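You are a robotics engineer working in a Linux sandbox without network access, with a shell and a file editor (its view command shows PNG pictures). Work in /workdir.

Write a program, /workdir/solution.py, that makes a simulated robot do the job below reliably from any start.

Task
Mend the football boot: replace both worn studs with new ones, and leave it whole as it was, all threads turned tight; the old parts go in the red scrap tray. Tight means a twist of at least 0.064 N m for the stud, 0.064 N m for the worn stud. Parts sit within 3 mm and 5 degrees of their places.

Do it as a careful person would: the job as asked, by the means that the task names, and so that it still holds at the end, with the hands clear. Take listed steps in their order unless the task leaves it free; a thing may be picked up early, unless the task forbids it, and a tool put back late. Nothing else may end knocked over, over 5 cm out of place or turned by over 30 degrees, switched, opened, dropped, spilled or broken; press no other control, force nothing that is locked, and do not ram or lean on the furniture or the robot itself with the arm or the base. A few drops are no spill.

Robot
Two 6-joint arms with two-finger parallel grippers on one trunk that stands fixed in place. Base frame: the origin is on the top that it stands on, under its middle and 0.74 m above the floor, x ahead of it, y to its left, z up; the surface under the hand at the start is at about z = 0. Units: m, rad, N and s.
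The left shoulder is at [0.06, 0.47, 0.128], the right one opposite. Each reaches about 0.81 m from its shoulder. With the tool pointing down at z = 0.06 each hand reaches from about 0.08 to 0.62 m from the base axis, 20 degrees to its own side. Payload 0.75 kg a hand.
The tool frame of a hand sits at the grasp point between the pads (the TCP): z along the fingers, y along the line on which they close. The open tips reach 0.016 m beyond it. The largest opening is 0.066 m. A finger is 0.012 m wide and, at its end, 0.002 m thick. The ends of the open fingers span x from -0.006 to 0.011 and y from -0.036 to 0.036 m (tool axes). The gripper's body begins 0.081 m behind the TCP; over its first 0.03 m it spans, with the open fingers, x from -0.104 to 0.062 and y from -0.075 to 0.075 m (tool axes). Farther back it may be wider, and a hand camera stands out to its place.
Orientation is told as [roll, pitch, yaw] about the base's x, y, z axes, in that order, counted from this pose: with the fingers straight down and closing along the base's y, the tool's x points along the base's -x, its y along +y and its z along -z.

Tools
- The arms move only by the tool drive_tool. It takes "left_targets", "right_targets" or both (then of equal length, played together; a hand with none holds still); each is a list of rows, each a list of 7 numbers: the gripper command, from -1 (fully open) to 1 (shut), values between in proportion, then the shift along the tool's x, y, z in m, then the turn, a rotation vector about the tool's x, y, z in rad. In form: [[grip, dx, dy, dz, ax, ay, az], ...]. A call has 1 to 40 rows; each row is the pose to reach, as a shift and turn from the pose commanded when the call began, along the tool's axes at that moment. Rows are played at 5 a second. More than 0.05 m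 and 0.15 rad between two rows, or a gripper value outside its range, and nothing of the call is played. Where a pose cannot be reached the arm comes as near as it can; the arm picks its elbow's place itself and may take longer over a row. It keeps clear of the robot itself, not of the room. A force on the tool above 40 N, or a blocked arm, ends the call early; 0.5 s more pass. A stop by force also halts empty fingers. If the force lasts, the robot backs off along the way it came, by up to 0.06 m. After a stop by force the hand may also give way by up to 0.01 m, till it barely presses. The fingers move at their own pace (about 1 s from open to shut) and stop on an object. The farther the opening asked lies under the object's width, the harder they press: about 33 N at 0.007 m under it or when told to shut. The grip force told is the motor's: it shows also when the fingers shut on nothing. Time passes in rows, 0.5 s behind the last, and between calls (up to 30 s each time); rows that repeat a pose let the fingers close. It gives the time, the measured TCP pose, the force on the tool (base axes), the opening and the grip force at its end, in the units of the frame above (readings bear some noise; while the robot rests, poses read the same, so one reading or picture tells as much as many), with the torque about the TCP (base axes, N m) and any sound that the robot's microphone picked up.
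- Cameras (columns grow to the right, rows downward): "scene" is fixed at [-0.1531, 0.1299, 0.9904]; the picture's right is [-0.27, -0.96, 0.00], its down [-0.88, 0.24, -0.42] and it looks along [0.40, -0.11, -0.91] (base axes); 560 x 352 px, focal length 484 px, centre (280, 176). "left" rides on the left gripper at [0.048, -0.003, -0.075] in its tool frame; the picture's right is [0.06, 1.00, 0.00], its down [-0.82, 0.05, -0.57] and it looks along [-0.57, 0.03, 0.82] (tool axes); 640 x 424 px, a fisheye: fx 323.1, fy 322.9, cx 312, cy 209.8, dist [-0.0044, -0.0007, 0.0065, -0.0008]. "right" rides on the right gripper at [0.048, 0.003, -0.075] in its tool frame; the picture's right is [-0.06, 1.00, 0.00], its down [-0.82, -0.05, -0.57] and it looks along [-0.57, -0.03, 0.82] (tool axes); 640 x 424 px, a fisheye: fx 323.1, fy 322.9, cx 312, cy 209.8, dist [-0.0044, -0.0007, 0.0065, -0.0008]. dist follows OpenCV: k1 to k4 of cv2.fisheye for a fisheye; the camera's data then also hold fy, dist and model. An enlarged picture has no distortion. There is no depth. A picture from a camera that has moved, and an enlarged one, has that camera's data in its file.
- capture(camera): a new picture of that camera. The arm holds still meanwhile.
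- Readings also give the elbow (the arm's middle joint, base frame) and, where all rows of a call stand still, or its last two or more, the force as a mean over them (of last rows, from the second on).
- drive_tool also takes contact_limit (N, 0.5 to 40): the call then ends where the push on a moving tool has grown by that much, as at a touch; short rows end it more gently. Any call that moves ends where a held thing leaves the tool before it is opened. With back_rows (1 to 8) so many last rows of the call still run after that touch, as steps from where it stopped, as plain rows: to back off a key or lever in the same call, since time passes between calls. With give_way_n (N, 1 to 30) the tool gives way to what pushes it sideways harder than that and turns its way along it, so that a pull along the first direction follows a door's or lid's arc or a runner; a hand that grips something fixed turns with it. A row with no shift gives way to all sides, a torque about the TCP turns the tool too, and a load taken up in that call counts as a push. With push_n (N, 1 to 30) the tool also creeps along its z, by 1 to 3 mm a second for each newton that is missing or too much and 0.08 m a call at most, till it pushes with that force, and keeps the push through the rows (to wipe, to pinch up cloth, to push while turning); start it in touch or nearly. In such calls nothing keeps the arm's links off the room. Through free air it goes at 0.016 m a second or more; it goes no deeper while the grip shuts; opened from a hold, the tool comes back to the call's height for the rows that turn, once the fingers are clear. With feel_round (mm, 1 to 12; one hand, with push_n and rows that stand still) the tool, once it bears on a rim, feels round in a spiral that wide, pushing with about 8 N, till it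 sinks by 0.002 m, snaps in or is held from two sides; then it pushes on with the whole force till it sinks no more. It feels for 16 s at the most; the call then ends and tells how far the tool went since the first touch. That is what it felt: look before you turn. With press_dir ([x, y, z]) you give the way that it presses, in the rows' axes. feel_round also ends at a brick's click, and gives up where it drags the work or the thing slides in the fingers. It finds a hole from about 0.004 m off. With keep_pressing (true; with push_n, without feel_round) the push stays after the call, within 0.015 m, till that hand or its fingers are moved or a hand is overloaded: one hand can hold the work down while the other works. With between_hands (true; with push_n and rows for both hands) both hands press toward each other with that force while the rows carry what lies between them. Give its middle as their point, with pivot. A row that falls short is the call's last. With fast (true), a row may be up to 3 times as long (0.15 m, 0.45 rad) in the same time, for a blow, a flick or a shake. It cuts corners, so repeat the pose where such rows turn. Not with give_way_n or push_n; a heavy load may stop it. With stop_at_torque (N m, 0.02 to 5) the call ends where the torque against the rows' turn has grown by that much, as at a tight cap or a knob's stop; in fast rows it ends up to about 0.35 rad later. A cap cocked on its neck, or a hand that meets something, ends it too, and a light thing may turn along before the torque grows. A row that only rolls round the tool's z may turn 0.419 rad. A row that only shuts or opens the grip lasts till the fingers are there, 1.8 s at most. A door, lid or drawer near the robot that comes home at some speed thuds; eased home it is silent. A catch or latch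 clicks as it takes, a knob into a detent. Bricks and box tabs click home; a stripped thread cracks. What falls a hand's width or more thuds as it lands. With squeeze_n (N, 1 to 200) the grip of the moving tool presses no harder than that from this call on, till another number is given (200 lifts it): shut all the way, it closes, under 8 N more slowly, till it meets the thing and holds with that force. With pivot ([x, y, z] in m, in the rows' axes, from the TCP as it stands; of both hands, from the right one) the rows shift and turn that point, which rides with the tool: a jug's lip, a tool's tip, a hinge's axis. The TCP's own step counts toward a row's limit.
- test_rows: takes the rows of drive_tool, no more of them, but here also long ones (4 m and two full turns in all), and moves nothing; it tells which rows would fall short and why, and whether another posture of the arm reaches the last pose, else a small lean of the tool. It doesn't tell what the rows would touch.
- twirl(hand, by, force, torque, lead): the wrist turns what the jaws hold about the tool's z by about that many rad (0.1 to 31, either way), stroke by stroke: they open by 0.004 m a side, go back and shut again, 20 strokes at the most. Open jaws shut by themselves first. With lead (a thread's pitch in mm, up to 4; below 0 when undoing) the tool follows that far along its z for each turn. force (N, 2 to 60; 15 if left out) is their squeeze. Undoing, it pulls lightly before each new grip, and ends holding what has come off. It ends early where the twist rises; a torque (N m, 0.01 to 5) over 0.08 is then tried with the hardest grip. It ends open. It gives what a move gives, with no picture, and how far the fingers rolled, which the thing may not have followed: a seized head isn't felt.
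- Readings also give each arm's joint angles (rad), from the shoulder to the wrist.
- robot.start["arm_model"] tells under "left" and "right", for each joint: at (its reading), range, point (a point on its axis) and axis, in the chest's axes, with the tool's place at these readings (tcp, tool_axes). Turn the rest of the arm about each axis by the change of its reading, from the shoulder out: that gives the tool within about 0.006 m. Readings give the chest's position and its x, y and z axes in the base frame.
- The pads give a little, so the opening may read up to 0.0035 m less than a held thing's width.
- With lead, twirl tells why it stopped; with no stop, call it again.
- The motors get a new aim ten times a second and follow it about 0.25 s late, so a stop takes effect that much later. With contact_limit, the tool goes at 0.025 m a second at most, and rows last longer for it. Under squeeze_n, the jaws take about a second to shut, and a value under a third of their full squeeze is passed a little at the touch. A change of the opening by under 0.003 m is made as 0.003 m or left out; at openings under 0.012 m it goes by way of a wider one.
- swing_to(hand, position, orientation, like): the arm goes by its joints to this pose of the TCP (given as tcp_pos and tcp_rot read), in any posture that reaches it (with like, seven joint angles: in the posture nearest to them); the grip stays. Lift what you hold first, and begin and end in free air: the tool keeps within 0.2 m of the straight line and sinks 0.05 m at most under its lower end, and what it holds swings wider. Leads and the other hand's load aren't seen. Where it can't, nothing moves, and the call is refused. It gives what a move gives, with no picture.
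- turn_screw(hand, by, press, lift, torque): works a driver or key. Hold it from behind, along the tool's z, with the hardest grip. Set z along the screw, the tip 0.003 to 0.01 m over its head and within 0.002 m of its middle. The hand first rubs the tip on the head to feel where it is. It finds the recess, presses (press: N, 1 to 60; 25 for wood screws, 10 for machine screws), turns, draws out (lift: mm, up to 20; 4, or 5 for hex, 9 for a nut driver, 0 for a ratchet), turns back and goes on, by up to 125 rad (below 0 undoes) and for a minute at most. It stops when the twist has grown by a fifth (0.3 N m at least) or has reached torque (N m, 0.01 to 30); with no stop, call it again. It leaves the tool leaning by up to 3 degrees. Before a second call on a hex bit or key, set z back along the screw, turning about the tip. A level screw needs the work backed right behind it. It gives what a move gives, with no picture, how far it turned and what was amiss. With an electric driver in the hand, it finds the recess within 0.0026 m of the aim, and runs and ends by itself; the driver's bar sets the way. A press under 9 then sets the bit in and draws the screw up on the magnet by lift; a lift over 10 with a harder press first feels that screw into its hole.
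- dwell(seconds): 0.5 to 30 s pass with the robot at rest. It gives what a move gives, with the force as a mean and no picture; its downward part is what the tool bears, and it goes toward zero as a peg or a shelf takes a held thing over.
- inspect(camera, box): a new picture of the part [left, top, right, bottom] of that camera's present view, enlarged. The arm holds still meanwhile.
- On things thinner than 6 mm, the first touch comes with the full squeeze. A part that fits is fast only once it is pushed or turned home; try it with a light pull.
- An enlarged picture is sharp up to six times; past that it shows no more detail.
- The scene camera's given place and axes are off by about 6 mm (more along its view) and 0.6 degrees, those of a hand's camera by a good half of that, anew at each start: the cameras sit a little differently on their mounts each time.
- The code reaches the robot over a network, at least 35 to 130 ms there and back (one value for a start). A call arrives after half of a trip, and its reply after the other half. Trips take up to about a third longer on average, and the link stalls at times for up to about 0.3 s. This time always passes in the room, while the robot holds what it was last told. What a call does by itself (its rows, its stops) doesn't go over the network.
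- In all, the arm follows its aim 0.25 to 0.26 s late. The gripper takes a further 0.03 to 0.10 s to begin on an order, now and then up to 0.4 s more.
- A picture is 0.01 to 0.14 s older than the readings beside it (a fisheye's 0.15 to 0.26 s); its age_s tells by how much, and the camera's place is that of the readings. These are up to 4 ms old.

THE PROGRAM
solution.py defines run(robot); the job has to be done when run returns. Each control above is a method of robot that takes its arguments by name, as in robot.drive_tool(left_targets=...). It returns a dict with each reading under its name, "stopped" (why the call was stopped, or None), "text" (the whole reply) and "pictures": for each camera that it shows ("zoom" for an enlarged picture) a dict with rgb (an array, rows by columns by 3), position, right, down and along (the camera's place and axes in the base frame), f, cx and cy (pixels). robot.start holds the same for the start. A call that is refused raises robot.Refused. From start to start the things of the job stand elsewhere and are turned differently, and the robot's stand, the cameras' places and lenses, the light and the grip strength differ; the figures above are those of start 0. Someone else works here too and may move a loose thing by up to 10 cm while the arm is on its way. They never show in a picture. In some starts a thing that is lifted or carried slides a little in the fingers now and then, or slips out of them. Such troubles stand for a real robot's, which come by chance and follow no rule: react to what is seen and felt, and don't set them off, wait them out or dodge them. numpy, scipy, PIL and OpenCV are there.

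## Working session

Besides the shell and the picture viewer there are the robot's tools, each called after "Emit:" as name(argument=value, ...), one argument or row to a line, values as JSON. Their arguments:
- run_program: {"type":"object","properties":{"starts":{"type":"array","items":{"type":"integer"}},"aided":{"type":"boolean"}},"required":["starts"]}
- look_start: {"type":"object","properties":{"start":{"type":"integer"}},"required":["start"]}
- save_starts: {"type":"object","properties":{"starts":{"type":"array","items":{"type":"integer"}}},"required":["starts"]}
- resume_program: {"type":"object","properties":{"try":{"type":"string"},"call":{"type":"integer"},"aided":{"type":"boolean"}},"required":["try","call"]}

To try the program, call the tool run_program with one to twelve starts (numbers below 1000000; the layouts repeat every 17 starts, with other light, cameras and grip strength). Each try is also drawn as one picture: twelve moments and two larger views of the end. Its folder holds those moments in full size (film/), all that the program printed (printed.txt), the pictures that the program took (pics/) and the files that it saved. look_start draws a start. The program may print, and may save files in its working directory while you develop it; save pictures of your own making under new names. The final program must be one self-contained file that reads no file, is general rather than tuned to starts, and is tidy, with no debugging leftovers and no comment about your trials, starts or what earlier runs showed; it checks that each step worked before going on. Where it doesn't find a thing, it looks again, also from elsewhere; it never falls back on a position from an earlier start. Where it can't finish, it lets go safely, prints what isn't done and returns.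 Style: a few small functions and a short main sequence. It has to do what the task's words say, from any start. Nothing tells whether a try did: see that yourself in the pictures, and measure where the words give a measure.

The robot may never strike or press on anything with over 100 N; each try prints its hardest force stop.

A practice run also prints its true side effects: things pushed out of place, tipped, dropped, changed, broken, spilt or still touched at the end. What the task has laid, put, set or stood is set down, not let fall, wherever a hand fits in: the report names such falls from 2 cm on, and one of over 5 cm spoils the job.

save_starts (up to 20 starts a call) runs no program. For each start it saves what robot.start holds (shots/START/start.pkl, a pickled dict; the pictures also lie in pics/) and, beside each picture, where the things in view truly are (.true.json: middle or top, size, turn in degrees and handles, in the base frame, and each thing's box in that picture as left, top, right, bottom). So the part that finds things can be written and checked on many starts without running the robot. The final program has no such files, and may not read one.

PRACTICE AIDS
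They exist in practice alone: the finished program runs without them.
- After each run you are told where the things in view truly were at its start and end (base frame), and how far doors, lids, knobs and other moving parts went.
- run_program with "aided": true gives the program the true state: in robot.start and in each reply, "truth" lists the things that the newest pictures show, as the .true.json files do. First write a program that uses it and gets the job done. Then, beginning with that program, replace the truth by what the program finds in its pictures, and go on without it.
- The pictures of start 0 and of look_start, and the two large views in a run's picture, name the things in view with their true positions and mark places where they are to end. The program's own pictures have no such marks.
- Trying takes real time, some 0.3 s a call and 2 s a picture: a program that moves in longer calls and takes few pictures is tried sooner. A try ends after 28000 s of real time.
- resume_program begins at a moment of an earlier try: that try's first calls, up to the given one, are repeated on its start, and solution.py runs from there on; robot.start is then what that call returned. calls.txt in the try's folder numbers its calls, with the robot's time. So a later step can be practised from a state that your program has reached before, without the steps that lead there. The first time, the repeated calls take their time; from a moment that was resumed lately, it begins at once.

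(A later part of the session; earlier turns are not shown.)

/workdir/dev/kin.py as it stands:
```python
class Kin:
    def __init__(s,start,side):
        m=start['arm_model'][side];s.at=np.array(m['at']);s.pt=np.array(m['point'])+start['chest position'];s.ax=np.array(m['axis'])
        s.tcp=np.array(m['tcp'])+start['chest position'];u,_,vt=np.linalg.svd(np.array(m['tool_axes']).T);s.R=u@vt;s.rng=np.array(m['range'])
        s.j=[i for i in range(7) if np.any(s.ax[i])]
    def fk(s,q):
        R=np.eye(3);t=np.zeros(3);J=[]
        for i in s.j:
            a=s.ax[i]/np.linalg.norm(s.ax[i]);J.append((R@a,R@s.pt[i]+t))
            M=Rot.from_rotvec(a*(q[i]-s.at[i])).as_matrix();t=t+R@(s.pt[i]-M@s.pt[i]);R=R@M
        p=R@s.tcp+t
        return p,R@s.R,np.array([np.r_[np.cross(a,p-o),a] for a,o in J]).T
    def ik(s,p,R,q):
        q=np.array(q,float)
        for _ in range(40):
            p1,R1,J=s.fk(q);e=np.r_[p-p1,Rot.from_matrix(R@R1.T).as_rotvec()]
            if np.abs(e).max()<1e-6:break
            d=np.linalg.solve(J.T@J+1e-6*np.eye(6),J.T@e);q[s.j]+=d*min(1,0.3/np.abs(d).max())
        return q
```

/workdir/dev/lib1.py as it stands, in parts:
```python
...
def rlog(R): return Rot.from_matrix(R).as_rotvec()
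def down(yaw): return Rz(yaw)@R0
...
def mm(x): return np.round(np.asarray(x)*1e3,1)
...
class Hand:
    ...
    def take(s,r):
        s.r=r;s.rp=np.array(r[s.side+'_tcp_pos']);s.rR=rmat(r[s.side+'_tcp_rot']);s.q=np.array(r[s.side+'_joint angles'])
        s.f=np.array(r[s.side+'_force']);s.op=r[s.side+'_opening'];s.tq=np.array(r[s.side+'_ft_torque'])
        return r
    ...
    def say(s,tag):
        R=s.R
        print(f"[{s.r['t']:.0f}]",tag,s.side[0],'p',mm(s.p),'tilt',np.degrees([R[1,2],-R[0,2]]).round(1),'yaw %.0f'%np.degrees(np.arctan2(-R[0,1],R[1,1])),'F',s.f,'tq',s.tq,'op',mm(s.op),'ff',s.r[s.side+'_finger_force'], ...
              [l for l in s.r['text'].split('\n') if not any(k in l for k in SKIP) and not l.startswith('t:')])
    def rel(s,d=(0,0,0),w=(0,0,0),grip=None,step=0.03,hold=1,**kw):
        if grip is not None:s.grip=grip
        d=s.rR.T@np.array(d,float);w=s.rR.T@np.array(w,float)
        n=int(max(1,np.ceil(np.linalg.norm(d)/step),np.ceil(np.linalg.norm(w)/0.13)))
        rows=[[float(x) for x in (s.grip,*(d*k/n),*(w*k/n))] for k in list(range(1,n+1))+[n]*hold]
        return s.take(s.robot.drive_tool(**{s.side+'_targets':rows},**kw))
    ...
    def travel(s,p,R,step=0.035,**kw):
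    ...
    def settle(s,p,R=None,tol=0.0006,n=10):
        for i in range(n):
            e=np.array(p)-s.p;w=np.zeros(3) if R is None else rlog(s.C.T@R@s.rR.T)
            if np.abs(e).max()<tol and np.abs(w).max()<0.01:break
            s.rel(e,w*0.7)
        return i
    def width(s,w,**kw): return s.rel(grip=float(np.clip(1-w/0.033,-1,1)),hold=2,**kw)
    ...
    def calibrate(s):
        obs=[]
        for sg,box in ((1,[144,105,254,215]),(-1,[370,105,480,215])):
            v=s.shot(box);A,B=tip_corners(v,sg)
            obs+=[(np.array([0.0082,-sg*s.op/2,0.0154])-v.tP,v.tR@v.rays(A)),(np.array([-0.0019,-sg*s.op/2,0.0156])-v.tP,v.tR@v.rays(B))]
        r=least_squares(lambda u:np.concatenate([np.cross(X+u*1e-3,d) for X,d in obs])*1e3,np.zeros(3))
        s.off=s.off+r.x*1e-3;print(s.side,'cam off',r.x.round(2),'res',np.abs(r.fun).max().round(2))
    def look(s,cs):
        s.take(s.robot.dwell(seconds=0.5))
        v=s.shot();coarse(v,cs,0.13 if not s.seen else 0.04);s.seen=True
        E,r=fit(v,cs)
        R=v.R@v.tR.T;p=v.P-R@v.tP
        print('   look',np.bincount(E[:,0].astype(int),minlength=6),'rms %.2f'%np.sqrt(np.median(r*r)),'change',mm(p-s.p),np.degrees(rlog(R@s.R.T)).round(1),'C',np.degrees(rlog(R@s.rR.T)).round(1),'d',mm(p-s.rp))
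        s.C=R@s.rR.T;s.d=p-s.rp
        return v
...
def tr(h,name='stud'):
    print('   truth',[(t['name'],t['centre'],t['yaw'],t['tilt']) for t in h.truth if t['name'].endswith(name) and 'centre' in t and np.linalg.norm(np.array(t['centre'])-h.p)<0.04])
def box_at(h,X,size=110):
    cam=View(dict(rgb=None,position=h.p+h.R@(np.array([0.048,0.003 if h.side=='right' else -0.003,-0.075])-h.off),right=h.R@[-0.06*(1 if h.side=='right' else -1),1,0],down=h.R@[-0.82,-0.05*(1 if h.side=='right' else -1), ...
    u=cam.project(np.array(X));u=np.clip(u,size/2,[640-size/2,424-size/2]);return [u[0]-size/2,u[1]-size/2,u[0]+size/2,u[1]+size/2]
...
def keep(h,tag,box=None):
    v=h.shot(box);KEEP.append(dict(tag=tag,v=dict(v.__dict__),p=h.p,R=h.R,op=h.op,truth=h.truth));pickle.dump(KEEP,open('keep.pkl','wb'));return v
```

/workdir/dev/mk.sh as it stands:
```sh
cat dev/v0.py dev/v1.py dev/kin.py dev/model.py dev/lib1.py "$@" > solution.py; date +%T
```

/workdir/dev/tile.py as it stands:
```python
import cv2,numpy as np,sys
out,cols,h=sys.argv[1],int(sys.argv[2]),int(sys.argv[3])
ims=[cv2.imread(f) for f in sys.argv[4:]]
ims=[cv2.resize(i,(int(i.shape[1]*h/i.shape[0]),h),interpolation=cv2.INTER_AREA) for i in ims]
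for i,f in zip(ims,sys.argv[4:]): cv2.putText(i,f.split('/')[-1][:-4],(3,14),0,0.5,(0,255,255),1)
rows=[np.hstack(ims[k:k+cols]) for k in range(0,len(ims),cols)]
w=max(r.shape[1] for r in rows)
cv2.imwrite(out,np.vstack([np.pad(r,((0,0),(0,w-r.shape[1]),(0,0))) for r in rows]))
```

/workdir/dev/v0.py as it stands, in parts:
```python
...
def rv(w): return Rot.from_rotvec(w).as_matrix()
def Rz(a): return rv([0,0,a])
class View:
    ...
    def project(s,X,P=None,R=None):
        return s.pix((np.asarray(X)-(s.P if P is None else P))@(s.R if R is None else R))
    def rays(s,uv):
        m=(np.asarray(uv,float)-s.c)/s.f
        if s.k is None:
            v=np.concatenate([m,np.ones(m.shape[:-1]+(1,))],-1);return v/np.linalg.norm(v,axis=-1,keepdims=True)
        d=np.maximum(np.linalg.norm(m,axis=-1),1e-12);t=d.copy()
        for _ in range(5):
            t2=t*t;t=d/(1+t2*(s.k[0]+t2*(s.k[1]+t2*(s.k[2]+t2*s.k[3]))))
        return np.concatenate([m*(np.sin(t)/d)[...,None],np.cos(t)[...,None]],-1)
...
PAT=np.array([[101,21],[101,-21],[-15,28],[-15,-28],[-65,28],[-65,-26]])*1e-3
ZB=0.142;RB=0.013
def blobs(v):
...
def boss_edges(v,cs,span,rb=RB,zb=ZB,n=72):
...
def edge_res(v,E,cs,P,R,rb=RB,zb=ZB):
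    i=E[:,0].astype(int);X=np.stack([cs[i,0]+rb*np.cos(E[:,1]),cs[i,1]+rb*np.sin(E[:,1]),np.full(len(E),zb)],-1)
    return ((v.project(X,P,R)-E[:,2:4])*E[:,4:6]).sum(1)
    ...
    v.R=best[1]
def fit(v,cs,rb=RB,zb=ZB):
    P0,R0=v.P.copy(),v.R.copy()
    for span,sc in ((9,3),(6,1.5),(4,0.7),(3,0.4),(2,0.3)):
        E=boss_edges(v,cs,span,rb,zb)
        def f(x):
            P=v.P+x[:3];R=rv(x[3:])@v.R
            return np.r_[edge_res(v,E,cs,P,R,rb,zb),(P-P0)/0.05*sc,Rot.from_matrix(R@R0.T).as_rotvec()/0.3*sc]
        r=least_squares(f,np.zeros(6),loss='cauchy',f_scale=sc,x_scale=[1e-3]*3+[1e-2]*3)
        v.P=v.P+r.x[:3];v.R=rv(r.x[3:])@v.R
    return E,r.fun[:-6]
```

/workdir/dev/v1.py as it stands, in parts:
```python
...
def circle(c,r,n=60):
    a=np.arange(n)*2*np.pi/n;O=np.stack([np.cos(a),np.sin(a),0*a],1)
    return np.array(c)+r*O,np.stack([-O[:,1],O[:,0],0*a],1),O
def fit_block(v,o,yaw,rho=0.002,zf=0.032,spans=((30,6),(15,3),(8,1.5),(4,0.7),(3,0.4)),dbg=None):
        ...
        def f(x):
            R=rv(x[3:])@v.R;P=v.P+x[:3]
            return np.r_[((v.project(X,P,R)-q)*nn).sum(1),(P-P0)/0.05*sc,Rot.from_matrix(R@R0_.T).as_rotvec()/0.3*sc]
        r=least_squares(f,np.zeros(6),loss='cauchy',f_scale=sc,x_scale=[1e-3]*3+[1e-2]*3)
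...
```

View /workdir/dev/t.png

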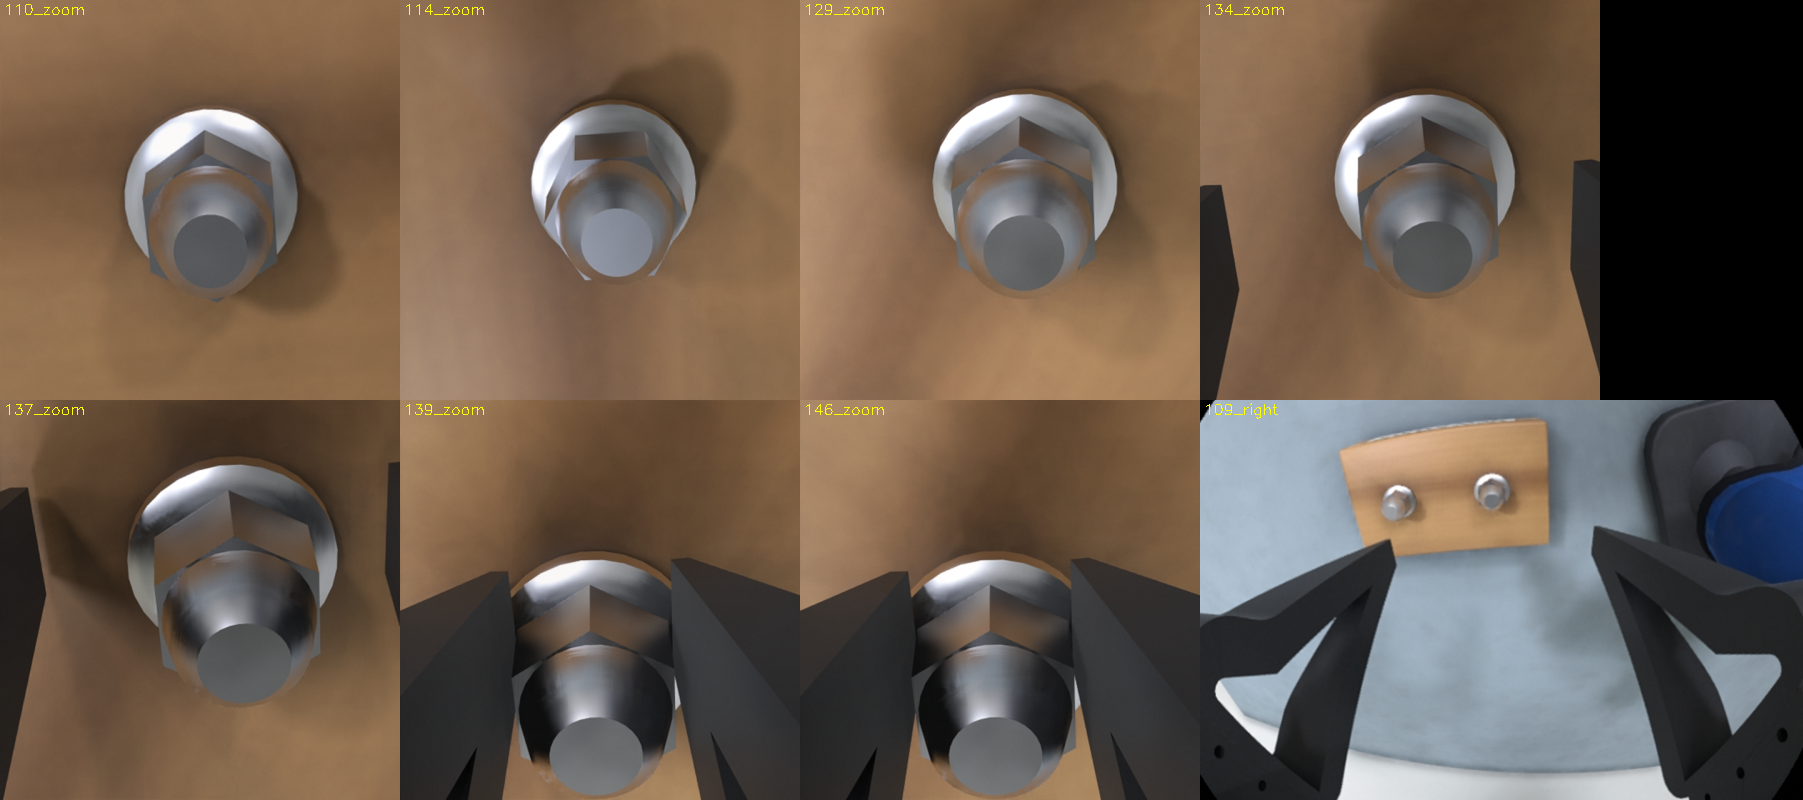

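```bash
cd /workdir
tail -2 runs/009_start0/calls.txt
cat > dev/e8.py <<'E'
def run(robot):
    A=Hand(robot,'right');A.off=np.array([4.24,-0.2,-2.27])*1e-3;A.C=rv(np.radians([3.8,1.6,-4.2]));A.d=np.array([-6.9,5.3,0.2])*1e-3;A.seen=True
    cs=PAT@Rz(np.radians(-52))[:2,:2].T+[0.199,-0.017];by=np.radians(-52)
    A.grip=1;A.rel([0,0,0.05])
    L=Hand(robot,'left');L.travel([0.42,0.33,0.25],down(0));L.calibrate()
    L.travel([*cs[2],0.215],down(by));L.look(cs)
    for k,(yaw,back) in enumerate(((by,0.0),(by,0.03),(by+0.5,0.05))):
        L.travel([*(cs[4]-back*Rz(yaw)[:2,0]),0.19],down(yaw));L.look(cs);keep(L,'good',box_at(L,[*cs[4],0.157],100))
    L.travel([*cs[2],0.195],down(by))
    L.settle([*cs[2],0.19],down(by));L.look(cs);keep(L,'worn',box_at(L,[*cs[2],0.155],100));L.width(0.026)
    print(L.settle([*cs[2],0.182],down(by)));L.look(cs)
    print(L.settle([*cs[2],0.167],down(by)));L.say('down');keep(L,'worn',box_at(L,[*cs[2],0.155],110))
    for k in range(3):
        L.take(robot.twirl(hand='left',by=-31 if k==0 else -9,force=25,lead=-1.0));L.say('twirl');keep(L,'worn',[257,95,367,205]);tr(L)
        if L.op<0.016:break
    L.grip=1;L.rel(hold=3)
    L.rel([0,0,0.04]);L.say('lift');keep(L,'worn held',[257,95,367,205]);tr(L)
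    L.travel([0.323,0.265,0.22],down(0));L.travel([0.323,0.265,0.1],down(0));keep(L,'tray');L.travel([0.323,0.265,0.034],down(0));L.say('tray');L.width(0.03)
    L.rel([0,0,0.05]);keep(L,'tray');print([t for t in L.truth if t['name']=='worn stud'])
    robot.dwell(seconds=10);keep(L,'tray');print([t for t in L.truth if t['name']=='worn stud'])
E
sh dev/mk.sh dev/e8.py
```

```text
120 340.2 s drive_tool
121 340.3 s inspect
03:59:29
```

Emit:
resume_program(
  try="runs/009_start0",
  call=121,
  aided=true,
)

```text
start 0: the program ran to its end; ended at 488 s after 60 calls; force stops 0; side effects: fb stud0 is still touched; picture: runs/010_start0/film.png
truly, at the start (base frame, m): football boot middle [0.199, -0.017, 0.074], turned -52.0 degrees; stud middle [0.292, -0.234, 0.037], turned -74.0 degrees; stud middle [0.277, -0.083, 0.154], turned -52.0 degrees; stud middle [0.167, -0.022, 0.154], turned -52.0 degrees; stud middle [0.305, -0.282, 0.037], turned -74.0 degrees; stud middle [0.138, 0.019, 0.154], turned -52.0 degrees; stud middle [0.181, 0.052, 0.154], turned -52.0 degrees; worn stud middle [0.244, -0.109, 0.152], turned -52.0 degrees; worn stud middle [0.212, 0.013, 0.152], turned -52.0 degrees; red scrap tray top [0.323, 0.265, 0.004], turned -69.0 degrees; stud block middle [0.298, -0.258, 0.015], turned -74.0 degrees; red scrap tray middle [0.323, 0.265, 0.013], turned -69.0 degrees
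truly, at the end (base frame, m): football boot middle [0.2, -0.007, 0.074], turned -51.0 degrees; stud middle [0.287, -0.237, 0.098], turned -74.0 degrees; stud middle [0.279, -0.073, 0.154], turned -51.0 degrees; stud middle [0.169, -0.013, 0.154], turned -51.0 degrees; stud middle [0.139, 0.027, 0.154], turned -51.0 degrees; stud middle [0.181, 0.061, 0.154], turned -51.0 degrees; worn stud middle [0.198, -0.33, 0.01], turned 59.0 degrees; worn stud middle [0.212, 0.022, 0.154], turned -95.0 degrees; red scrap tray top [0.323, 0.265, 0.004], turned -69.0 degrees; red scrap tray middle [0.323, 0.265, 0.013], turned -69.0 degrees; stud block middle [0.295, -0.262, 0.015], turned -72.0 degrees
left cam off [-3.97 -2.19  8.47] res 0.08
   look [42 32 61 50 38 29] rms 0.17 change [ 0.3 -2.2 -2.7] [ 0.3 -1.5 -2.6] C [ 0.3 -1.5 -2.6] d [ 0.3 -2.2 -2.7]
   look [39 33 44 12 56 28] rms 0.13 change [ 0.3 -0.  -0.3] [-0.1  0.2 -0.2] C [ 0.2 -1.3 -2.8] d [ 0.6 -2.2 -3. ]
   look [38 28 42 29 47 11] rms 0.13 change [-0.3 -0.1  0. ] [ 0.1 -0.3  0. ] C [ 0.3 -1.5 -2.8] d [ 0.3 -2.3 -2.9]
   look [38 11 42 10 44 28] rms 0.13 change [ 0.4 -0.  -0.4] [-0.2  0.3  0. ] C [ 0.1 -1.2 -2.8] d [ 0.6 -2.3 -3.3]
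   look [41 33 55 33 46 27] rms 0.18 change [-0.5  0.1  0.2] [ 0.1 -0.2  0.1] C [ 0.3 -1.4 -2.7] d [ 0.1 -2.2 -3.1]
4
   look [40  0 54 36 46 24] rms 0.23 change [ 0.2  0.1 -0. ] [ 0.  0. -0.] C [ 0.3 -1.4 -2.7] d [ 0.3 -2.  -3.1]
4
[380] down l p [211.7  12.6 167.5] tilt [-0.   0.1] yaw -52 F [ 0.4  1.5 -0.8] tq [-0.06 -0.01  0.01] op 26.0 ff 0.1  []
[462] twirl l p [223.8  13.5 160.4] tilt [-1.4 -0.9] yaw 147 F [ 0.7  0.6 -1.5] tq [-0.09 -0.04 -0.03] op 0.0 ff 6.7 the grip shut on nothing ['left_mean force: [0.31, -0.08, -1.88]', 'right_mean force: [-0.1, 0.03, -0.21]', 'fingers rolled: -11.694', 'strokes: 4', 'stopped: the grip shut on nothing']
   truth [('worn stud', [0.212, 0.022, 0.154], -95.0, 0)]
[464] lift l p [223.7  15.1 200.3] tilt [-1.3 -0.9] yaw 147 F [-1.6  3.3 -1.3] tq [-0.04 -0.05  0.02] op 0.0 ff 6.9  []
   truth []
[475] tray l p [323.5 267.8  34.8] tilt [ 0.3 -0.1] yaw 0 F [-0.1  0.1  1.8] tq [0.04 0.06 0.01] op 0.0 ff 6.2  []
[{'name': 'worn stud', 'centre': [0.198, -0.33, 0.01], 'size': [0.018, 0.018, 0.02], 'yaw': 59.0, 'tilt': 0, 'foot_top_z': [0.0, 0.02]}, {'name': 'worn stud', 'centre': [0.212, 0.022, 0.154], 'size': [0.018, 0.018, 0.02], 'yaw': -95.0, 'tilt': 0, 'foot_top_z': [0.144, 0.164]}]
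[{'name': 'worn stud', 'centre': [0.198, -0.33, 0.01], 'size': [0.018, 0.018, 0.02], 'yaw': 59.0, 'tilt': 0, 'foot_top_z': [0.0, 0.02]}, {'name': 'worn stud', 'centre': [0.212, 0.022, 0.154], 'size': [0.018, 0.018, 0.02], 'yaw': -95.0, 'tilt': 0, 'foot_top_z': [0.144, 0.164]}]
```

```bash
cd /workdir; P=runs/010_start0/pics; Z=($(ls $P/*zoom.png)); R=($(ls $P/*left.png)); python3 dev/tile.py dev/t.png 4 400 ${Z[@]:2:5} ${Z[-1]} ${R[-1]}
```

```text
(no output)
```

View /workdir/dev/t.png

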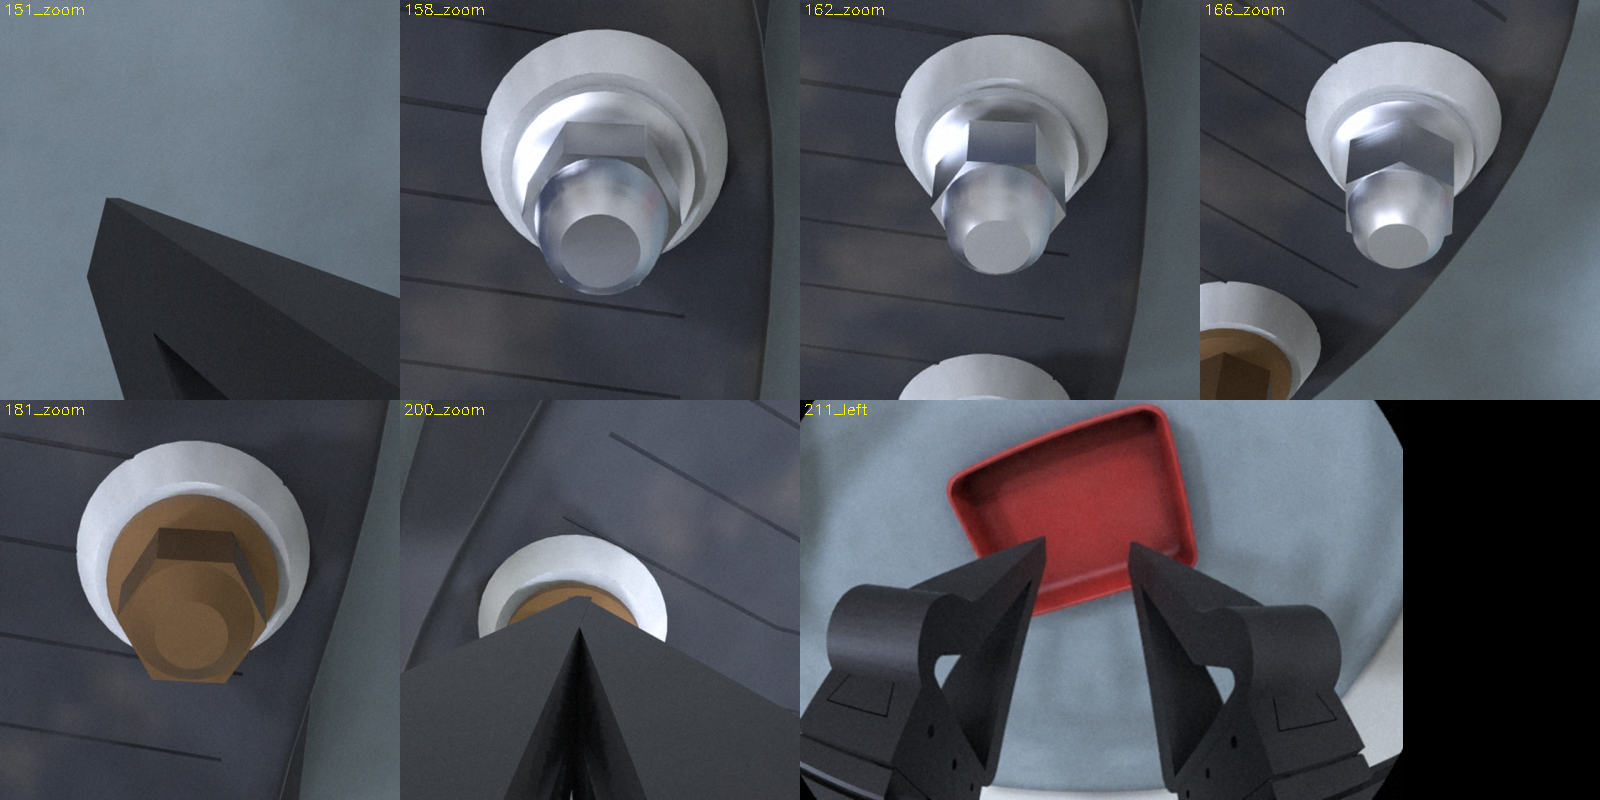

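```bash
cd /workdir
cat > dev/t4.py <<'E'
exec(open('dev/v0.py').read());exec(open('dev/v1.py').read())
from scipy.optimize import minimize
def mkview(d):
    v=View.__new__(View);v.__dict__.update(d);return v
K=pickle.load(open('runs/010_start0/keep.pkl','rb'))
cs=PAT@Rz(np.radians(-52))[:2,:2].T+[0.199,-0.017]
def grads(v,s=1.5):
    f=cv2.GaussianBlur(v.rgb.astype(np.float32),(0,0),s)
    return cv2.Sobel(f,cv2.CV_32F,1,0)/8,cv2.Sobel(f,cv2.CV_32F,0,1)/8
def strength(v,G,X,T):
    p=v.project(X);t=v.project(X+1e-4*T)-p;t/=np.linalg.norm(t,axis=-1,keepdims=True)
    m=[p[...,0].astype(np.float32).reshape(1,-1),p[...,1].astype(np.float32).reshape(1,-1)]
    gx=cv2.remap(G[0],*m,cv2.INTER_LINEAR)[0];gy=cv2.remap(G[1],*m,cv2.INTER_LINEAR)[0]
    return np.sqrt(np.linalg.norm(gx*t[:,1:]-gy*t[:,:1],axis=1))
import itertools
for tag,c in (('good',cs[4]),('worn',cs[2])):
    Vs=[mkview(k['v']) for k in K if k['tag']==tag][:3 if tag=='good' else 2]
    for v in Vs:
        P0=v.P.copy()
        for span in (12,5,3):
            E=boss_edges(v,[c],span)
            r=least_squares(lambda x:edge_res(v,E,np.array([c]),v.P+x*1e-3,v.R),np.zeros(3),loss='cauchy',f_scale=1);v.P=v.P+r.x*1e-3
        print('zoom vs fisheye',((v.P-P0)*1e3).round(2),len(E))
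    Gs=[grads(v) for v in Vs]
    def sc(r,z,half):
        s=0
        for v,G in zip(Vs,Gs):
            X,T,O=circle([*c,z],r);e=(v.P-X)[:,:2];m=(O[:,:2]*e).sum(1)/np.linalg.norm(e,axis=1)>(0.1 if half else -2);s+=strength(v,G,X[m],T[m]).mean()
        return s/len(Vs)
    for name,rs,zs,half in (('low',np.arange(8,11.5,.1),np.arange(146,153,.1),True),('top',np.arange(2.5,4.5,.05),np.arange(159,169,.1),False),('mid',np.arange(5.5,7,.1),np.arange(155,162,.1),True)):
        S=np.array([[sc(r*1e-3,z*1e-3,half) for z in zs] for r in rs])
        from scipy.ndimage import maximum_filter
        pk=np.argwhere(S==maximum_filter(S,7));pk=sorted(pk,key=lambda i:-S[tuple(i)])[:4]
        print(tag,name,[(round(rs[i],2).item(),round(zs[j],1).item(),round(S[i,j].item(),2)) for i,j in pk])
    def hexsc(R,z,a0):
        s=0
        for v,G in zip(Vs,Gs):
            X=[];T=[]
            for k in range(6):
                a=np.radians(-52+a0+60*k);n=np.array([np.cos(a),np.sin(a),0]);t=np.array([-n[1],n[0],0]);e=v.P-[*c,z]
                if n@e/np.linalg.norm(e[:2])>0.4:
                    for u in np.linspace(-.5,.5,9): X.append([*c,z]+R*n+u*R*t);T.append(t)
            s+=strength(v,G,np.array(X),np.array(T)).mean()
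        return s/len(Vs)
    rs,zs=np.arange(6,7,.1),np.arange(149,162,.1)
    S=np.array([[hexsc(r*1e-3,z*1e-3,0) for z in zs] for r in rs]);pk=np.argwhere(S==maximum_filter(S,9));pk=sorted(pk,key=lambda i:-S[tuple(i)])[:4]
    print(tag,'hex',[(round(rs[i],2).item(),round(zs[j],1).item(),round(S[i,j].item(),2)) for i,j in pk])
E
python3 dev/t4.py
```

```text
zoom vs fisheye [-0.16  0.01 -0.11] 56
zoom vs fisheye [-0.12 -0.04 -0.39] 47
zoom vs fisheye [-0.1  -0.1  -0.29] 44
good low [(9.2, 149.4, 3.58), (9.2, 147.8, 2.48), (8.9, 146.6, 2.31), (10.5, 147.7, 2.21)]
good top [(3.6, 165.6, 3.81), (4.45, 164.8, 2.09), (2.6, 163.0, 1.37), (4.45, 159.4, 1.35)]
good mid [(6.3, 159.1, 3.8), (6.4, 161.9, 1.84), (5.5, 161.9, 1.69), (6.9, 155.0, 1.5)]
good hex [(6.6, 159.2, 4.05), (6.5, 150.6, 3.2), (6.9, 153.4, 2.1), (6.8, 152.5, 2.08)]
zoom vs fisheye [-0.04 -0.15 -0.38] 55
zoom vs fisheye [-0.23  0.3  -1.23] 50
worn low [(9.2, 147.6, 4.29), (10.5, 147.6, 2.86), (8.1, 152.8, 1.14), (8.0, 152.1, 1.12)]
worn top [(3.6, 162.0, 2.04), (4.05, 163.1, 1.28), (4.45, 164.7, 1.11), (3.7, 164.7, 1.11)]
worn mid [(6.3, 159.0, 2.28), (6.8, 160.0, 2.05), (6.2, 156.8, 1.47), (6.1, 156.3, 1.44)]
worn hex [(6.5, 150.5, 2.7), (6.6, 159.2, 2.45), (6.1, 156.6, 1.76), (6.9, 156.9, 1.03)]
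```

```bash
cd /workdir
sed -i 's/ZB=0.142;/ZB=0.1424;/' dev/v0.py
cat > dev/v2.py <<'E'
def gradients(v,blur):
    f=cv2.GaussianBlur(v.rgb.astype(np.float32),(0,0),blur)
    return np.concatenate([cv2.Sobel(f,cv2.CV_32F,1,0),cv2.Sobel(f,cv2.CV_32F,0,1)],2)*(blur/8)
def lookup(img,uv):
    flat=uv.reshape(-1,uv.shape[-2],2).astype(np.float32)
    out=[cv2.remap(img,flat[i:i+30000],None,cv2.INTER_LINEAR) for i in range(0,len(flat),30000)]
    return np.concatenate(out).reshape(uv.shape[:-1]+img.shape[2:])
def contrast(G,uv,n):
    g=lookup(G,uv);return np.linalg.norm(g[...,:3]*n[...,:1]+g[...,3:]*n[...,1:],axis=-1)
def image_edges(v,X,T):
    p=v.project(X);t=v.project(X+1e-4*T)-p;t/=np.linalg.norm(t,axis=-1,keepdims=True)+1e-12
    return p,np.stack([t[...,1],-t[...,0]],-1)
def stud_edges(eye,spin,top):
    X,T,O=circle([0,0,top],0.0036,36);parts=[(X,T)]
    e=eye[:2]/np.linalg.norm(eye[:2])
    X,T,O=circle([0,0,0.0018],0.0092,80);m=O[:,:2]@e>0;parts.append((X[m],T[m]))
    u=np.linspace(-0.4,0.4,6)[:,None];Z=np.array([0,0,1.])
    for a in spin+np.arange(6)*np.pi/3:
        n,t=Rz(a)[:,0],Rz(a)[:,1]
        if n[:2]@e>0.35:
            for h in (0.003,0.0115): parts.append((0.0065*n+0.0075*u*t+h*Z,np.tile(t,(6,1))))
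        c=Rz(a+np.pi/6)[:,0]
        if c[:2]@e>0.3: parts.append((0.0075*c+(0.00725+0.0085*u)*Z,np.tile(Z,(6,1))))
    return [np.concatenate(x) for x in zip(*parts)]
def fit_stud(v,c,M,top,reach=0.005,lean=(0.1,0.1),clear=None,dbg=None):
    """c, M: expected origin and axes. returns c, M (hex spin in M), share of the edges seen"""
    G=gradients(v,2.5);tip=c+top*M[:,2];ray=tip-v.P;dist=np.linalg.norm(ray)
    X,T,_=circle([0,0,0],0.0036,36);p,n=image_edges(v,tip+X@M.T,T@M.T);mid=v.project(tip)
    px=reach*v.f[0]/dist;g=np.arange(-px,px,2.5);S=np.stack(np.meshgrid(g,g),-1).reshape(-1,1,2)
    cands=[]
    for k in 1+np.arange(-2,3)*reach/2/dist:
        s=np.sqrt(contrast(G,mid+S+(p-mid)/k,n)).mean(1).reshape(len(g),len(g))
        for i in np.flatnonzero(s==cv2.dilate(s,np.ones((7,7)))): cands.append((s.flat[i],k,S[i,0]))
    cands.sort(key=lambda t:-t[0]);best=(-1,)
    W=np.stack(np.meshgrid(*[np.arange(-l,l+1e-6,0.02) for l in lean],[0.]),-1).reshape(-1,3);Ms=M@Rot.from_rotvec(W).as_matrix()
    for s0,k,sh in cands[:6]:
        t=v.P+v.R@v.rays(mid+sh)*dist*k
        for spin in np.arange(12)*np.pi/36:
            X,T=stud_edges(M.T@(v.P-c),spin,top);X,T=X[36:],T[36:]
            if clear is not None: m=clear(c+X@M.T);X,T=X[m],T[m]
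            s=np.sqrt(contrast(G,*image_edges(v,t+(X-[0,0,top])@Ms.transpose(0,2,1),T@Ms.transpose(0,2,1)))).mean(1)+s0
            i=s.argmax()
            if s[i]>best[0]: best=(s[i],t-top*Ms[i][:,2],Ms[i]@Rz(spin))
    _,c,M=best;G=gradients(v,1.3)
    for span in (7,4,3,2.5):
        X,T=stud_edges(M.T@(v.P-c),0,top)
        if clear is not None: m=clear(c+X@M.T);X,T=X[m],T[m]
        p,n=image_edges(v,c+X@M.T,T@M.T);s=np.arange(-span,span+0.01,0.25)
        prof=contrast(G,p[:,None]+s[:,None]*n[:,None],n[:,None]);k=prof.argmax(1)
        ok=(k>0)&(k<len(s)-1)&(prof.max(1)>2);q=p+s[k,None]*n;w=np.minimum(prof.max(1)/8,1)**0.5
        def f(x): return (((v.project(c+x[:3]*1e-3+X@(rv(x[3:]*1e-1)@M).T)-q)*n).sum(1)*w)[ok]
        r=least_squares(lambda x:np.r_[f(x),x*0.1],np.zeros(6),loss='cauchy',f_scale=span/5)
        c=c+r.x[:3]*1e-3;M=rv(r.x[3:]*1e-1)@M
    good=np.abs(r.fun[:-6])<1
    if dbg is not None:
        im=v.rgb[...,::-1].copy()
        for a in v.project(c+X@M.T): cv2.circle(im,tuple(np.int32(a+.5)),2,(0,0,255),-1)
        for a in q[ok][good]: cv2.circle(im,tuple(np.int32(a+.5)),2,(0,255,0),-1)
        dbg.append(im)
    return c,M,good.sum()/len(X)
E
cat > dev/t5.py <<'E'
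import time
for f in ('v0','v1','v2'): exec(open(f'dev/{f}.py').read())
def mkview(d):
    v=View.__new__(View);v.__dict__.update(d);return v
cs=PAT@Rz(np.radians(-52))[:2,:2].T+[0.199,-0.017]
o=np.array([0.2985,-0.258]);S=o+Rz(np.radians(-74))[:2,0]*-0.025
dbg=[]
for run in ('010','009','008'):
  for k in pickle.load(open(f'runs/{run}_start0/keep.pkl','rb'))[:{'010':5,'009':9,'008':1}[run]]:
    v=mkview(k['v']);t=k['tag'];t0=time.time()
    if v.k is not None: continue
    if t in('good','worn','new'):
        c0=np.array({'good':[*cs[4],.1476],'worn':[*cs[2],.1476],'new':[*S,.03]}[t])
        c,M,q=fit_stud(v,c0+np.random.uniform(-2e-3,2e-3,3),np.eye(3),0.0145 if t=='worn' else 0.018,dbg=dbg)
        print(run,t,((c-c0)*1e3).round(2),np.degrees(M[:2,2]).round(1),'spin %.1f'%(np.degrees(np.arctan2(M[1,0],M[0,0]))%60),'q %.2f'%q,'%.1fs'%(time.time()-t0))
    else:
        p,R=k['p'],k['R'];M0=R@np.diag([-1,1,-1.]);c0=p+R@[0,0,0.019]
        c,M,q=fit_stud(v,c0,M0,0.0145 if 'worn' in t else 0.018,lean=(0.02,0.3),clear=lambda X:np.abs((X-p)@R[:,1])<0.0055,dbg=dbg)
        M=M0.T@M
        print(run,t,((R.T@(c-p))*1e3).round(2),np.degrees(M[:2,2]).round(1),'spin %.1f'%(np.degrees(np.arctan2(M[1,0],M[0,0]))%60),'q %.2f'%q,'%.1fs'%(time.time()-t0))
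ims=[cv2.resize(dbg[i],(400,400),interpolation=cv2.INTER_AREA) for i in (3,5,10,-1)]
cv2.imwrite('dev/t.png',np.hstack(ims))
E
python3 dev/t5.py
```

```text
010 good [0.15 0.02 0.23] [0.  0.2] spin 8.2 q 0.85 0.5s
010 good [0.08 0.07 0.54] [-0.2  0. ] spin 8.1 q 0.80 0.4s
010 good [-0.    0.12  0.48] [-0.1  0. ] spin 8.2 q 0.87 0.3s
010 worn [-0.55  1.14  1.07] [ 1.5 -2.9] spin 8.6 q 0.61 0.4s
010 worn [-0.48  0.95  1.92] [ 1.8 -3.5] spin 9.2 q 0.52 0.4s
009 new [0.56 0.14 0.81] [2.2 0.5] spin 46.1 q 0.97 0.4s
009 new [ 0.06 -0.52  0.09] [-0.5  0.2] spin 46.2 q 0.94 0.4s
009 new [0.52 0.08 0.85] [2.3 0.4] spin 46.1 q 0.97 0.5s
009 new [1.22 0.29 0.45] [2.2 0.5] spin 46.3 q 0.95 0.6s
009 new [ 1.66  0.71 -0.32] [2.4 0.5] spin 46.3 q 0.95 0.5s
009 held [-1.02 -0.5  18.12] [1.3 0.4] spin 30.0 q 1.00 0.5s
009 held [-1.05 -0.4  18.03] [1.2 0.4] spin 29.9 q 1.00 0.4s
009 held [-0.85 -0.28 18.27] [1.2 0.3] spin 29.8 q 1.00 0.4s
008 worn in hand [ 1.77 -0.45 22.05] [4.3 1.6] spin 0.6 q 0.63 0.4s
```

View /workdir/dev/t.png

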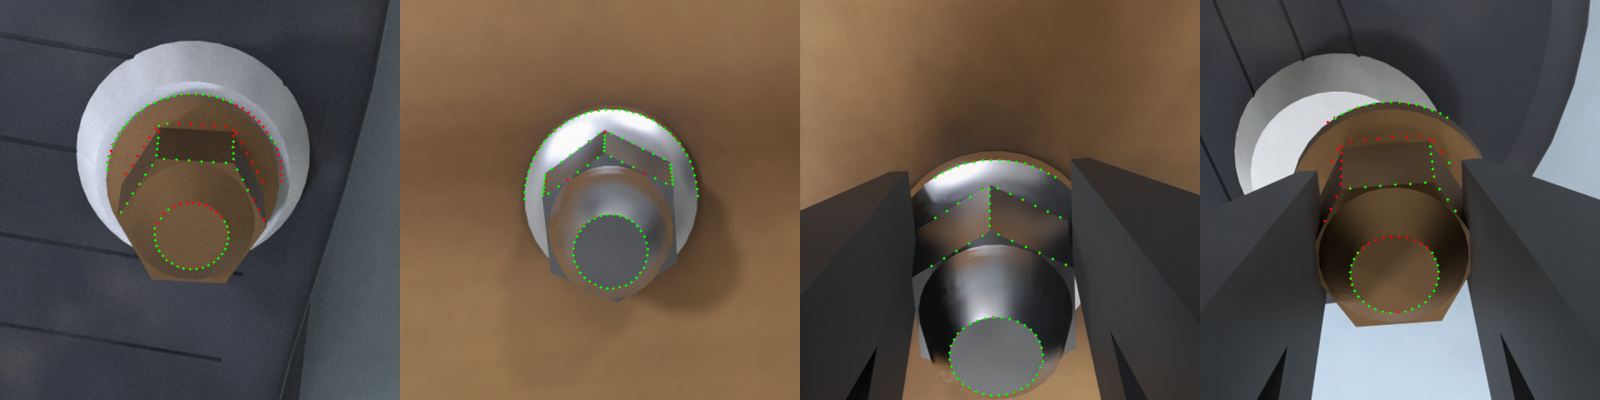

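```bash
cd /workdir
python3 - <<'E'
s=open('dev/v2.py').read()
s=s.replace("    X,T,O=circle([0,0,0.0018],0.0092,80);m=O[:,:2]@e>0;parts.append((X[m],T[m]))\n","    X,T,O=circle([0,0,0.0018],0.0092,80);m=O[:,:2]@e>0;parts.append((X[m],T[m]))\n    m=O[:,:2]@e>0.5;parts.append((X[m]-[0,0,0.0018],T[m]))\n")
open('dev/v2.py','w').write(s)
s=open('dev/v0.py').read()
s=s.replace("def fit(v,cs,rb=RB,zb=ZB):","def fit(v,cs,rb=RB,zb=ZB,tilt=0.3):").replace("as_rotvec()/0.3*sc]","as_rotvec()/[tilt,tilt,0.3]*sc]")
open('dev/v0.py','w').write(s)
s=open('dev/lib1.py').read()
s=s.replace("    def look(s,cs):\n        s.take(s.robot.dwell(seconds=0.5))","    def look(s,cs,tilt=0.3):\n        s.take(s.robot.dwell(seconds=0.5))").replace("E,r=fit(v,cs)","E,r=fit(v,cs,tilt=tilt)")
s+='''
LAG=np.array([2.5,6,0,5,2,3.5,2.5])*1e-3
JL=[]
def nudge(s,d=(0,0,0),w=(0,0,0),step=0.004,hold=1,**kw):
    K=s.K;q0=K.ik(s.rp,s.rR,s.q);dq=K.ik(s.rp+d,rv(w)@s.rR,q0)-q0
    if not hasattr(s,'lag'): s.lag=np.zeros(7)
    sg=np.sign(dq)*(np.abs(dq)>0.0008);pre=sg*np.maximum(LAG-s.lag*sg,0)
    n=int(max(1,np.ceil(np.linalg.norm(d)/step),np.ceil(np.linalg.norm(w)/0.12)))
    p0,R0_,_=K.fk(q0);rows=[]
    for k in list(range(1,n+1))+[n]*hold:
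        p,R,_=K.fk(q0+pre+dq*k/n);rows.append([float(x) for x in (s.grip,*(R0_.T@(p-p0)),*rlog(R0_.T@R))])
    s.take(s.robot.drive_tool(**{s.side+'_targets':rows},**kw))
    got=K.ik(s.rp,s.rR,s.q)-q0;JL.append((dq,pre,got))
    s.lag=np.where(np.abs(got)>0.0015,np.sign(got)*LAG,np.clip(s.lag+pre+dq-got,-LAG,LAG))
def settle2(s,p,R,tol=0.0005,n=12,v=False):
    for i in range(n):
        e=np.array(p)-s.p;w=rlog(s.C.T@R@s.rR.T)
        if v:print('      e',mm(e),np.degrees(w).round(1))
        if np.abs(e).max()<tol and np.abs(w).max()<0.01:break
        nudge(s,e,w)
    return i
FLIP=np.diag([-1,1,-1.])
def in_hand(h,top=0.018,guess=(0,0,0.02),M0=FLIP):
    v=keep(h,'held',[257,110,367,220]);p,R=h.p,h.R
    c,M,q=fit_stud(v,p+R@guess,R@M0,top,lean=(0.02,0.2),clear=lambda X:np.abs((X-p)@R[:,1])<0.0055)
    print('   in hand',mm(R.T@(c-p)),np.degrees((R.T@M)[:2,2]).round(1),'q %.2f'%q,'stud at',mm(c),'axis',np.degrees(M[:2,2]).round(1))
    return R.T@(c-p),R.T@M
'''
open('dev/lib1.py','w').write(s)
E
sed -i 's#dev/v1.py#dev/v1.py dev/v2.py#' dev/mk.sh; python3 dev/t5.py | cut -c1-70 | sed -n '4,5p;11p;14p'
cat > dev/e9.py <<'E'
def run(robot):
    A=Hand(robot,'right');A.off=np.array([4.24,-0.2,-2.27])*1e-3;A.C=rv(np.radians([3.8,1.6,-4.2]));A.d=np.array([-6.9,5.3,0.2])*1e-3;A.seen=True
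    cs=PAT@Rz(np.radians(-52))[:2,:2].T+[0.199,-0.017];by=np.radians(-52)
    A.grip=1;A.rel([0,0,0.05]);A.travel([0.29,-0.22,0.22],down(0));yaw=by+np.pi/2
    A.travel([*cs[1],0.205],down(yaw));A.look(cs)
    ct,Mt=in_hand(A)
    R=down(yaw);z=R@Mt[:,2];R=rv(np.cross(z,[0,0,1]))@R
    def goal(dx,dy,h): return np.array([cs[1][0]+dx,cs[1][1]+dy,0.148+h])-R@ct
    def where(tag):
        s=A.p+A.R@(ct-0.005*Mt[:,2]);print('  ',tag,'shank end',mm(s-[*cs[1],0.148]),'F',A.f)
    for dx,dy in ((0.003,0),(0,0.002),(-0.0013,0),(0,0)):
        print('== offset',dx,dy)
        settle2(A,goal(dx,dy,0.009),R);A.look(cs,0.02);print(settle2(A,goal(dx,dy,0.008),R,v=dx==0.003));where('hover')
        for k in range(7):
            s=A.p+A.R@ct;e=np.array([cs[1][0]+dx-s[0],cs[1][1]+dy-s[1],-0.0012]);
            if k>2:e[:2]=0
            nudge(A,e);where('down')
        A.look(cs,0.02);where('end');ct,Mt=in_hand(A,guess=ct);tr(A)
        if dx or dy: nudge(A,[0,0,0.008])
    pickle.dump(JL,open('jl.pkl','wb'))
E
sh dev/mk.sh dev/e9.py
```

```text
010 worn [-3.37 -1.54 -4.53] [-6.3 -7. ] spin 41.7 q 0.21 0.5s
010 worn [ 0.19 -0.23  1.45] [-0.3  0.4] spin 8.1 q 0.91 0.5s
009 held [-1.03 -0.49 18.12] [1.2 0.4] spin 30.0 q 1.00 0.4s
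008 worn in hand [ 0.59 -0.46 22.75] [0.8 1.5] spin 0.4 q 0.94 0.4s
04:08:55
```

Emit:
resume_program(
  try="runs/009_start0",
  call=121,
  aided=true,
)

```text
start 0: the program ran to its end; ended at 475 s after 140 calls; force stops 0; side effects: fb stud0 is still touched; picture: runs/011_start0/film.png
truly, at the start (base frame, m): football boot middle [0.199, -0.017, 0.074], turned -52.0 degrees; stud middle [0.292, -0.234, 0.037], turned -74.0 degrees; stud middle [0.277, -0.083, 0.154], turned -52.0 degrees; stud middle [0.167, -0.022, 0.154], turned -52.0 degrees; stud middle [0.305, -0.282, 0.037], turned -74.0 degrees; stud middle [0.138, 0.019, 0.154], turned -52.0 degrees; stud middle [0.181, 0.052, 0.154], turned -52.0 degrees; worn stud middle [0.244, -0.109, 0.152], turned -52.0 degrees; worn stud middle [0.212, 0.013, 0.152], turned -52.0 degrees; red scrap tray top [0.323, 0.265, 0.004], turned -69.0 degrees; stud block middle [0.298, -0.258, 0.015], turned -74.0 degrees; red scrap tray middle [0.323, 0.265, 0.013], turned -69.0 degrees
truly, at the end (base frame, m): football boot middle [0.197, -0.018, 0.074], turned -53.0 degrees; stud middle [0.241, -0.111, 0.159], turned 37.0 degrees; stud middle [0.275, -0.086, 0.154], turned -53.0 degrees; stud middle [0.166, -0.023, 0.154], turned -53.0 degrees; stud middle [0.303, -0.286, 0.037], turned -72.0 degrees; stud middle [0.137, 0.018, 0.154], turned -53.0 degrees; stud middle [0.18, 0.051, 0.154], turned -53.0 degrees; worn stud middle [0.198, -0.33, 0.01], turned 59.0 degrees; worn stud middle [0.21, 0.011, 0.152], turned -53.0 degrees; red scrap tray top [0.323, 0.265, 0.004], turned -69.0 degrees; stud block middle [0.295, -0.262, 0.015], turned -72.0 degrees; red scrap tray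 middle [0.323, 0.265, 0.013], turned -69.0 degrees
.1 -0.3] [-0.  0.  0.] C [ 3.8  1.5 -3.9] d [-7.3  6.1  0.5]
9
   hover shank end [0.5 2.3 2.8] F [0.7 2.7 0.3]
   down shank end [0.4 1.3 0.1] F [ 0.5  3.1 -0.5]
   down shank end [0.5 1.2 0.2] F [-1.1 -2.   3.8]
   down shank end [0.5 1.3 0.2] F [-2.3 -5.2  9. ]
   down shank end [ 0.7  1.3 -0.3] F [-0.6 -4.7 14.6]
   down shank end [ 0.7  1.4 -0.4] F [-1.7 -3.6 16.7]
   down shank end [ 0.8  1.5 -0.4] F [-1.3 -3.5 17.1]
   down shank end [ 0.8  1.3 -0.4] F [-1.7 -5.9 19.4]
   look [38 35  0 40 22 14] rms 0.09 change [ 0.5 -0.4  0. ] [ 0. -0.  0.] C [ 3.8  1.5 -3.9] d [-6.8  5.6  0.5]
   end shank end [ 1.3  0.9 -0.4] F [-0.8 -4.7 19.9]
   in hand [ 0.2  0.4 18.3] [-2.3  0.1] q 0.89 stud at [ 244.7 -109.3  152.7] axis [0.  0.1]
   truth [('stud', [0.243, -0.109, 0.159], 19.0, 0)]
== offset -0.0013 0
   look [43 36  0 41 20 20] rms 0.10 change [0.5 0.5 0.1] [-0.  -0.   0.2] C [ 3.8  1.5 -3.7] d [-6.3  6.1  0.6]
11
   hover shank end [-0.9 -0.2  4. ] F [-1.2 -2.4 -1.4]
   down shank end [-0.4  1.1  3.6] F [0.9 0.5 2. ]
   down shank end [-1.  -0.3  0.3] F [1.3 2.1 2.2]
   down shank end [-1.  -0.2  0.3] F [1.9 1.1 3.4]
   down shank end [-1.  -0.2  0.2] F [1.2 0.9 3.4]
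   down shank end [-0.9 -0.3  0.2] F [1.6 0.6 5. ]
   down shank end [-1.  -0.1  0.1] F [0.9 0.  7.3]
   down shank end [-1.  -0.1  0.1] F [0.5 0.5 6.6]
   look [33 36  0 40 23 16] rms 0.11 change [1.  0.2 0.2] [0.  0.  0.2] C [ 3.8  1.5 -3.5] d [-5.2  6.4  0.8]
   end shank end [0.  0.1 0.3] F [0.6 0.7 6.5]
   in hand [ 0.2  0.4 18.8] [-2.1  0.5] q 0.92 stud at [ 244.6 -109.4  152.8] axis [ 0. -0.]
   truth [('stud', [0.242, -0.11, 0.159], 38.0, 0)]
== offset 0 0
   look [30 40  0 41 23 21] rms 0.09 change [ 1.   1.1 -0.4] [-0.  -0.   0.5] C [ 3.8  1.5 -3. ] d [-4.2  7.4  0.4]
11
   hover shank end [1.4 0.4 1.8] F [ 0.3  1.3 -0.3]
   down shank end [ 0.4  0.2 -0.1] F [ 3.5  6.3 -7.8]
   down shank end [ 0.5  0.1 -0.5] F [1.9 3.3 2.1]
   down shank end [ 0.4  0.2 -0.5] F [2.  3.2 3.1]
   down shank end [ 0.4  0.1 -0.5] F [2.9 2.3 3.8]
   down shank end [ 0.4  0.2 -0.5] F [1.5 2.8 5.3]
   down shank end [ 0.5  0.2 -0.5] F [0.9 2.4 6.6]
   down shank end [ 0.5  0.3 -0.6] F [2.1 1.5 7. ]
   look [32 36  0 40 24 14] rms 0.11 change [-0.5  0.3  0.2] [ 0.   0.1 -0.2] C [ 3.8  1.6 -3.2] d [-4.7  7.7  0.6]
   end shank end [-0.   0.6 -0.4] F [0.7 2.3 7. ]
   in hand [ 0.4  0.  18.6] [-2.5  0.3] q 0.94 stud at [ 244.7 -109.4  152.8] axis [-0.  0.]
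   truth [('stud', [0.241, -0.111, 0.159], 37.0, 0)]
```

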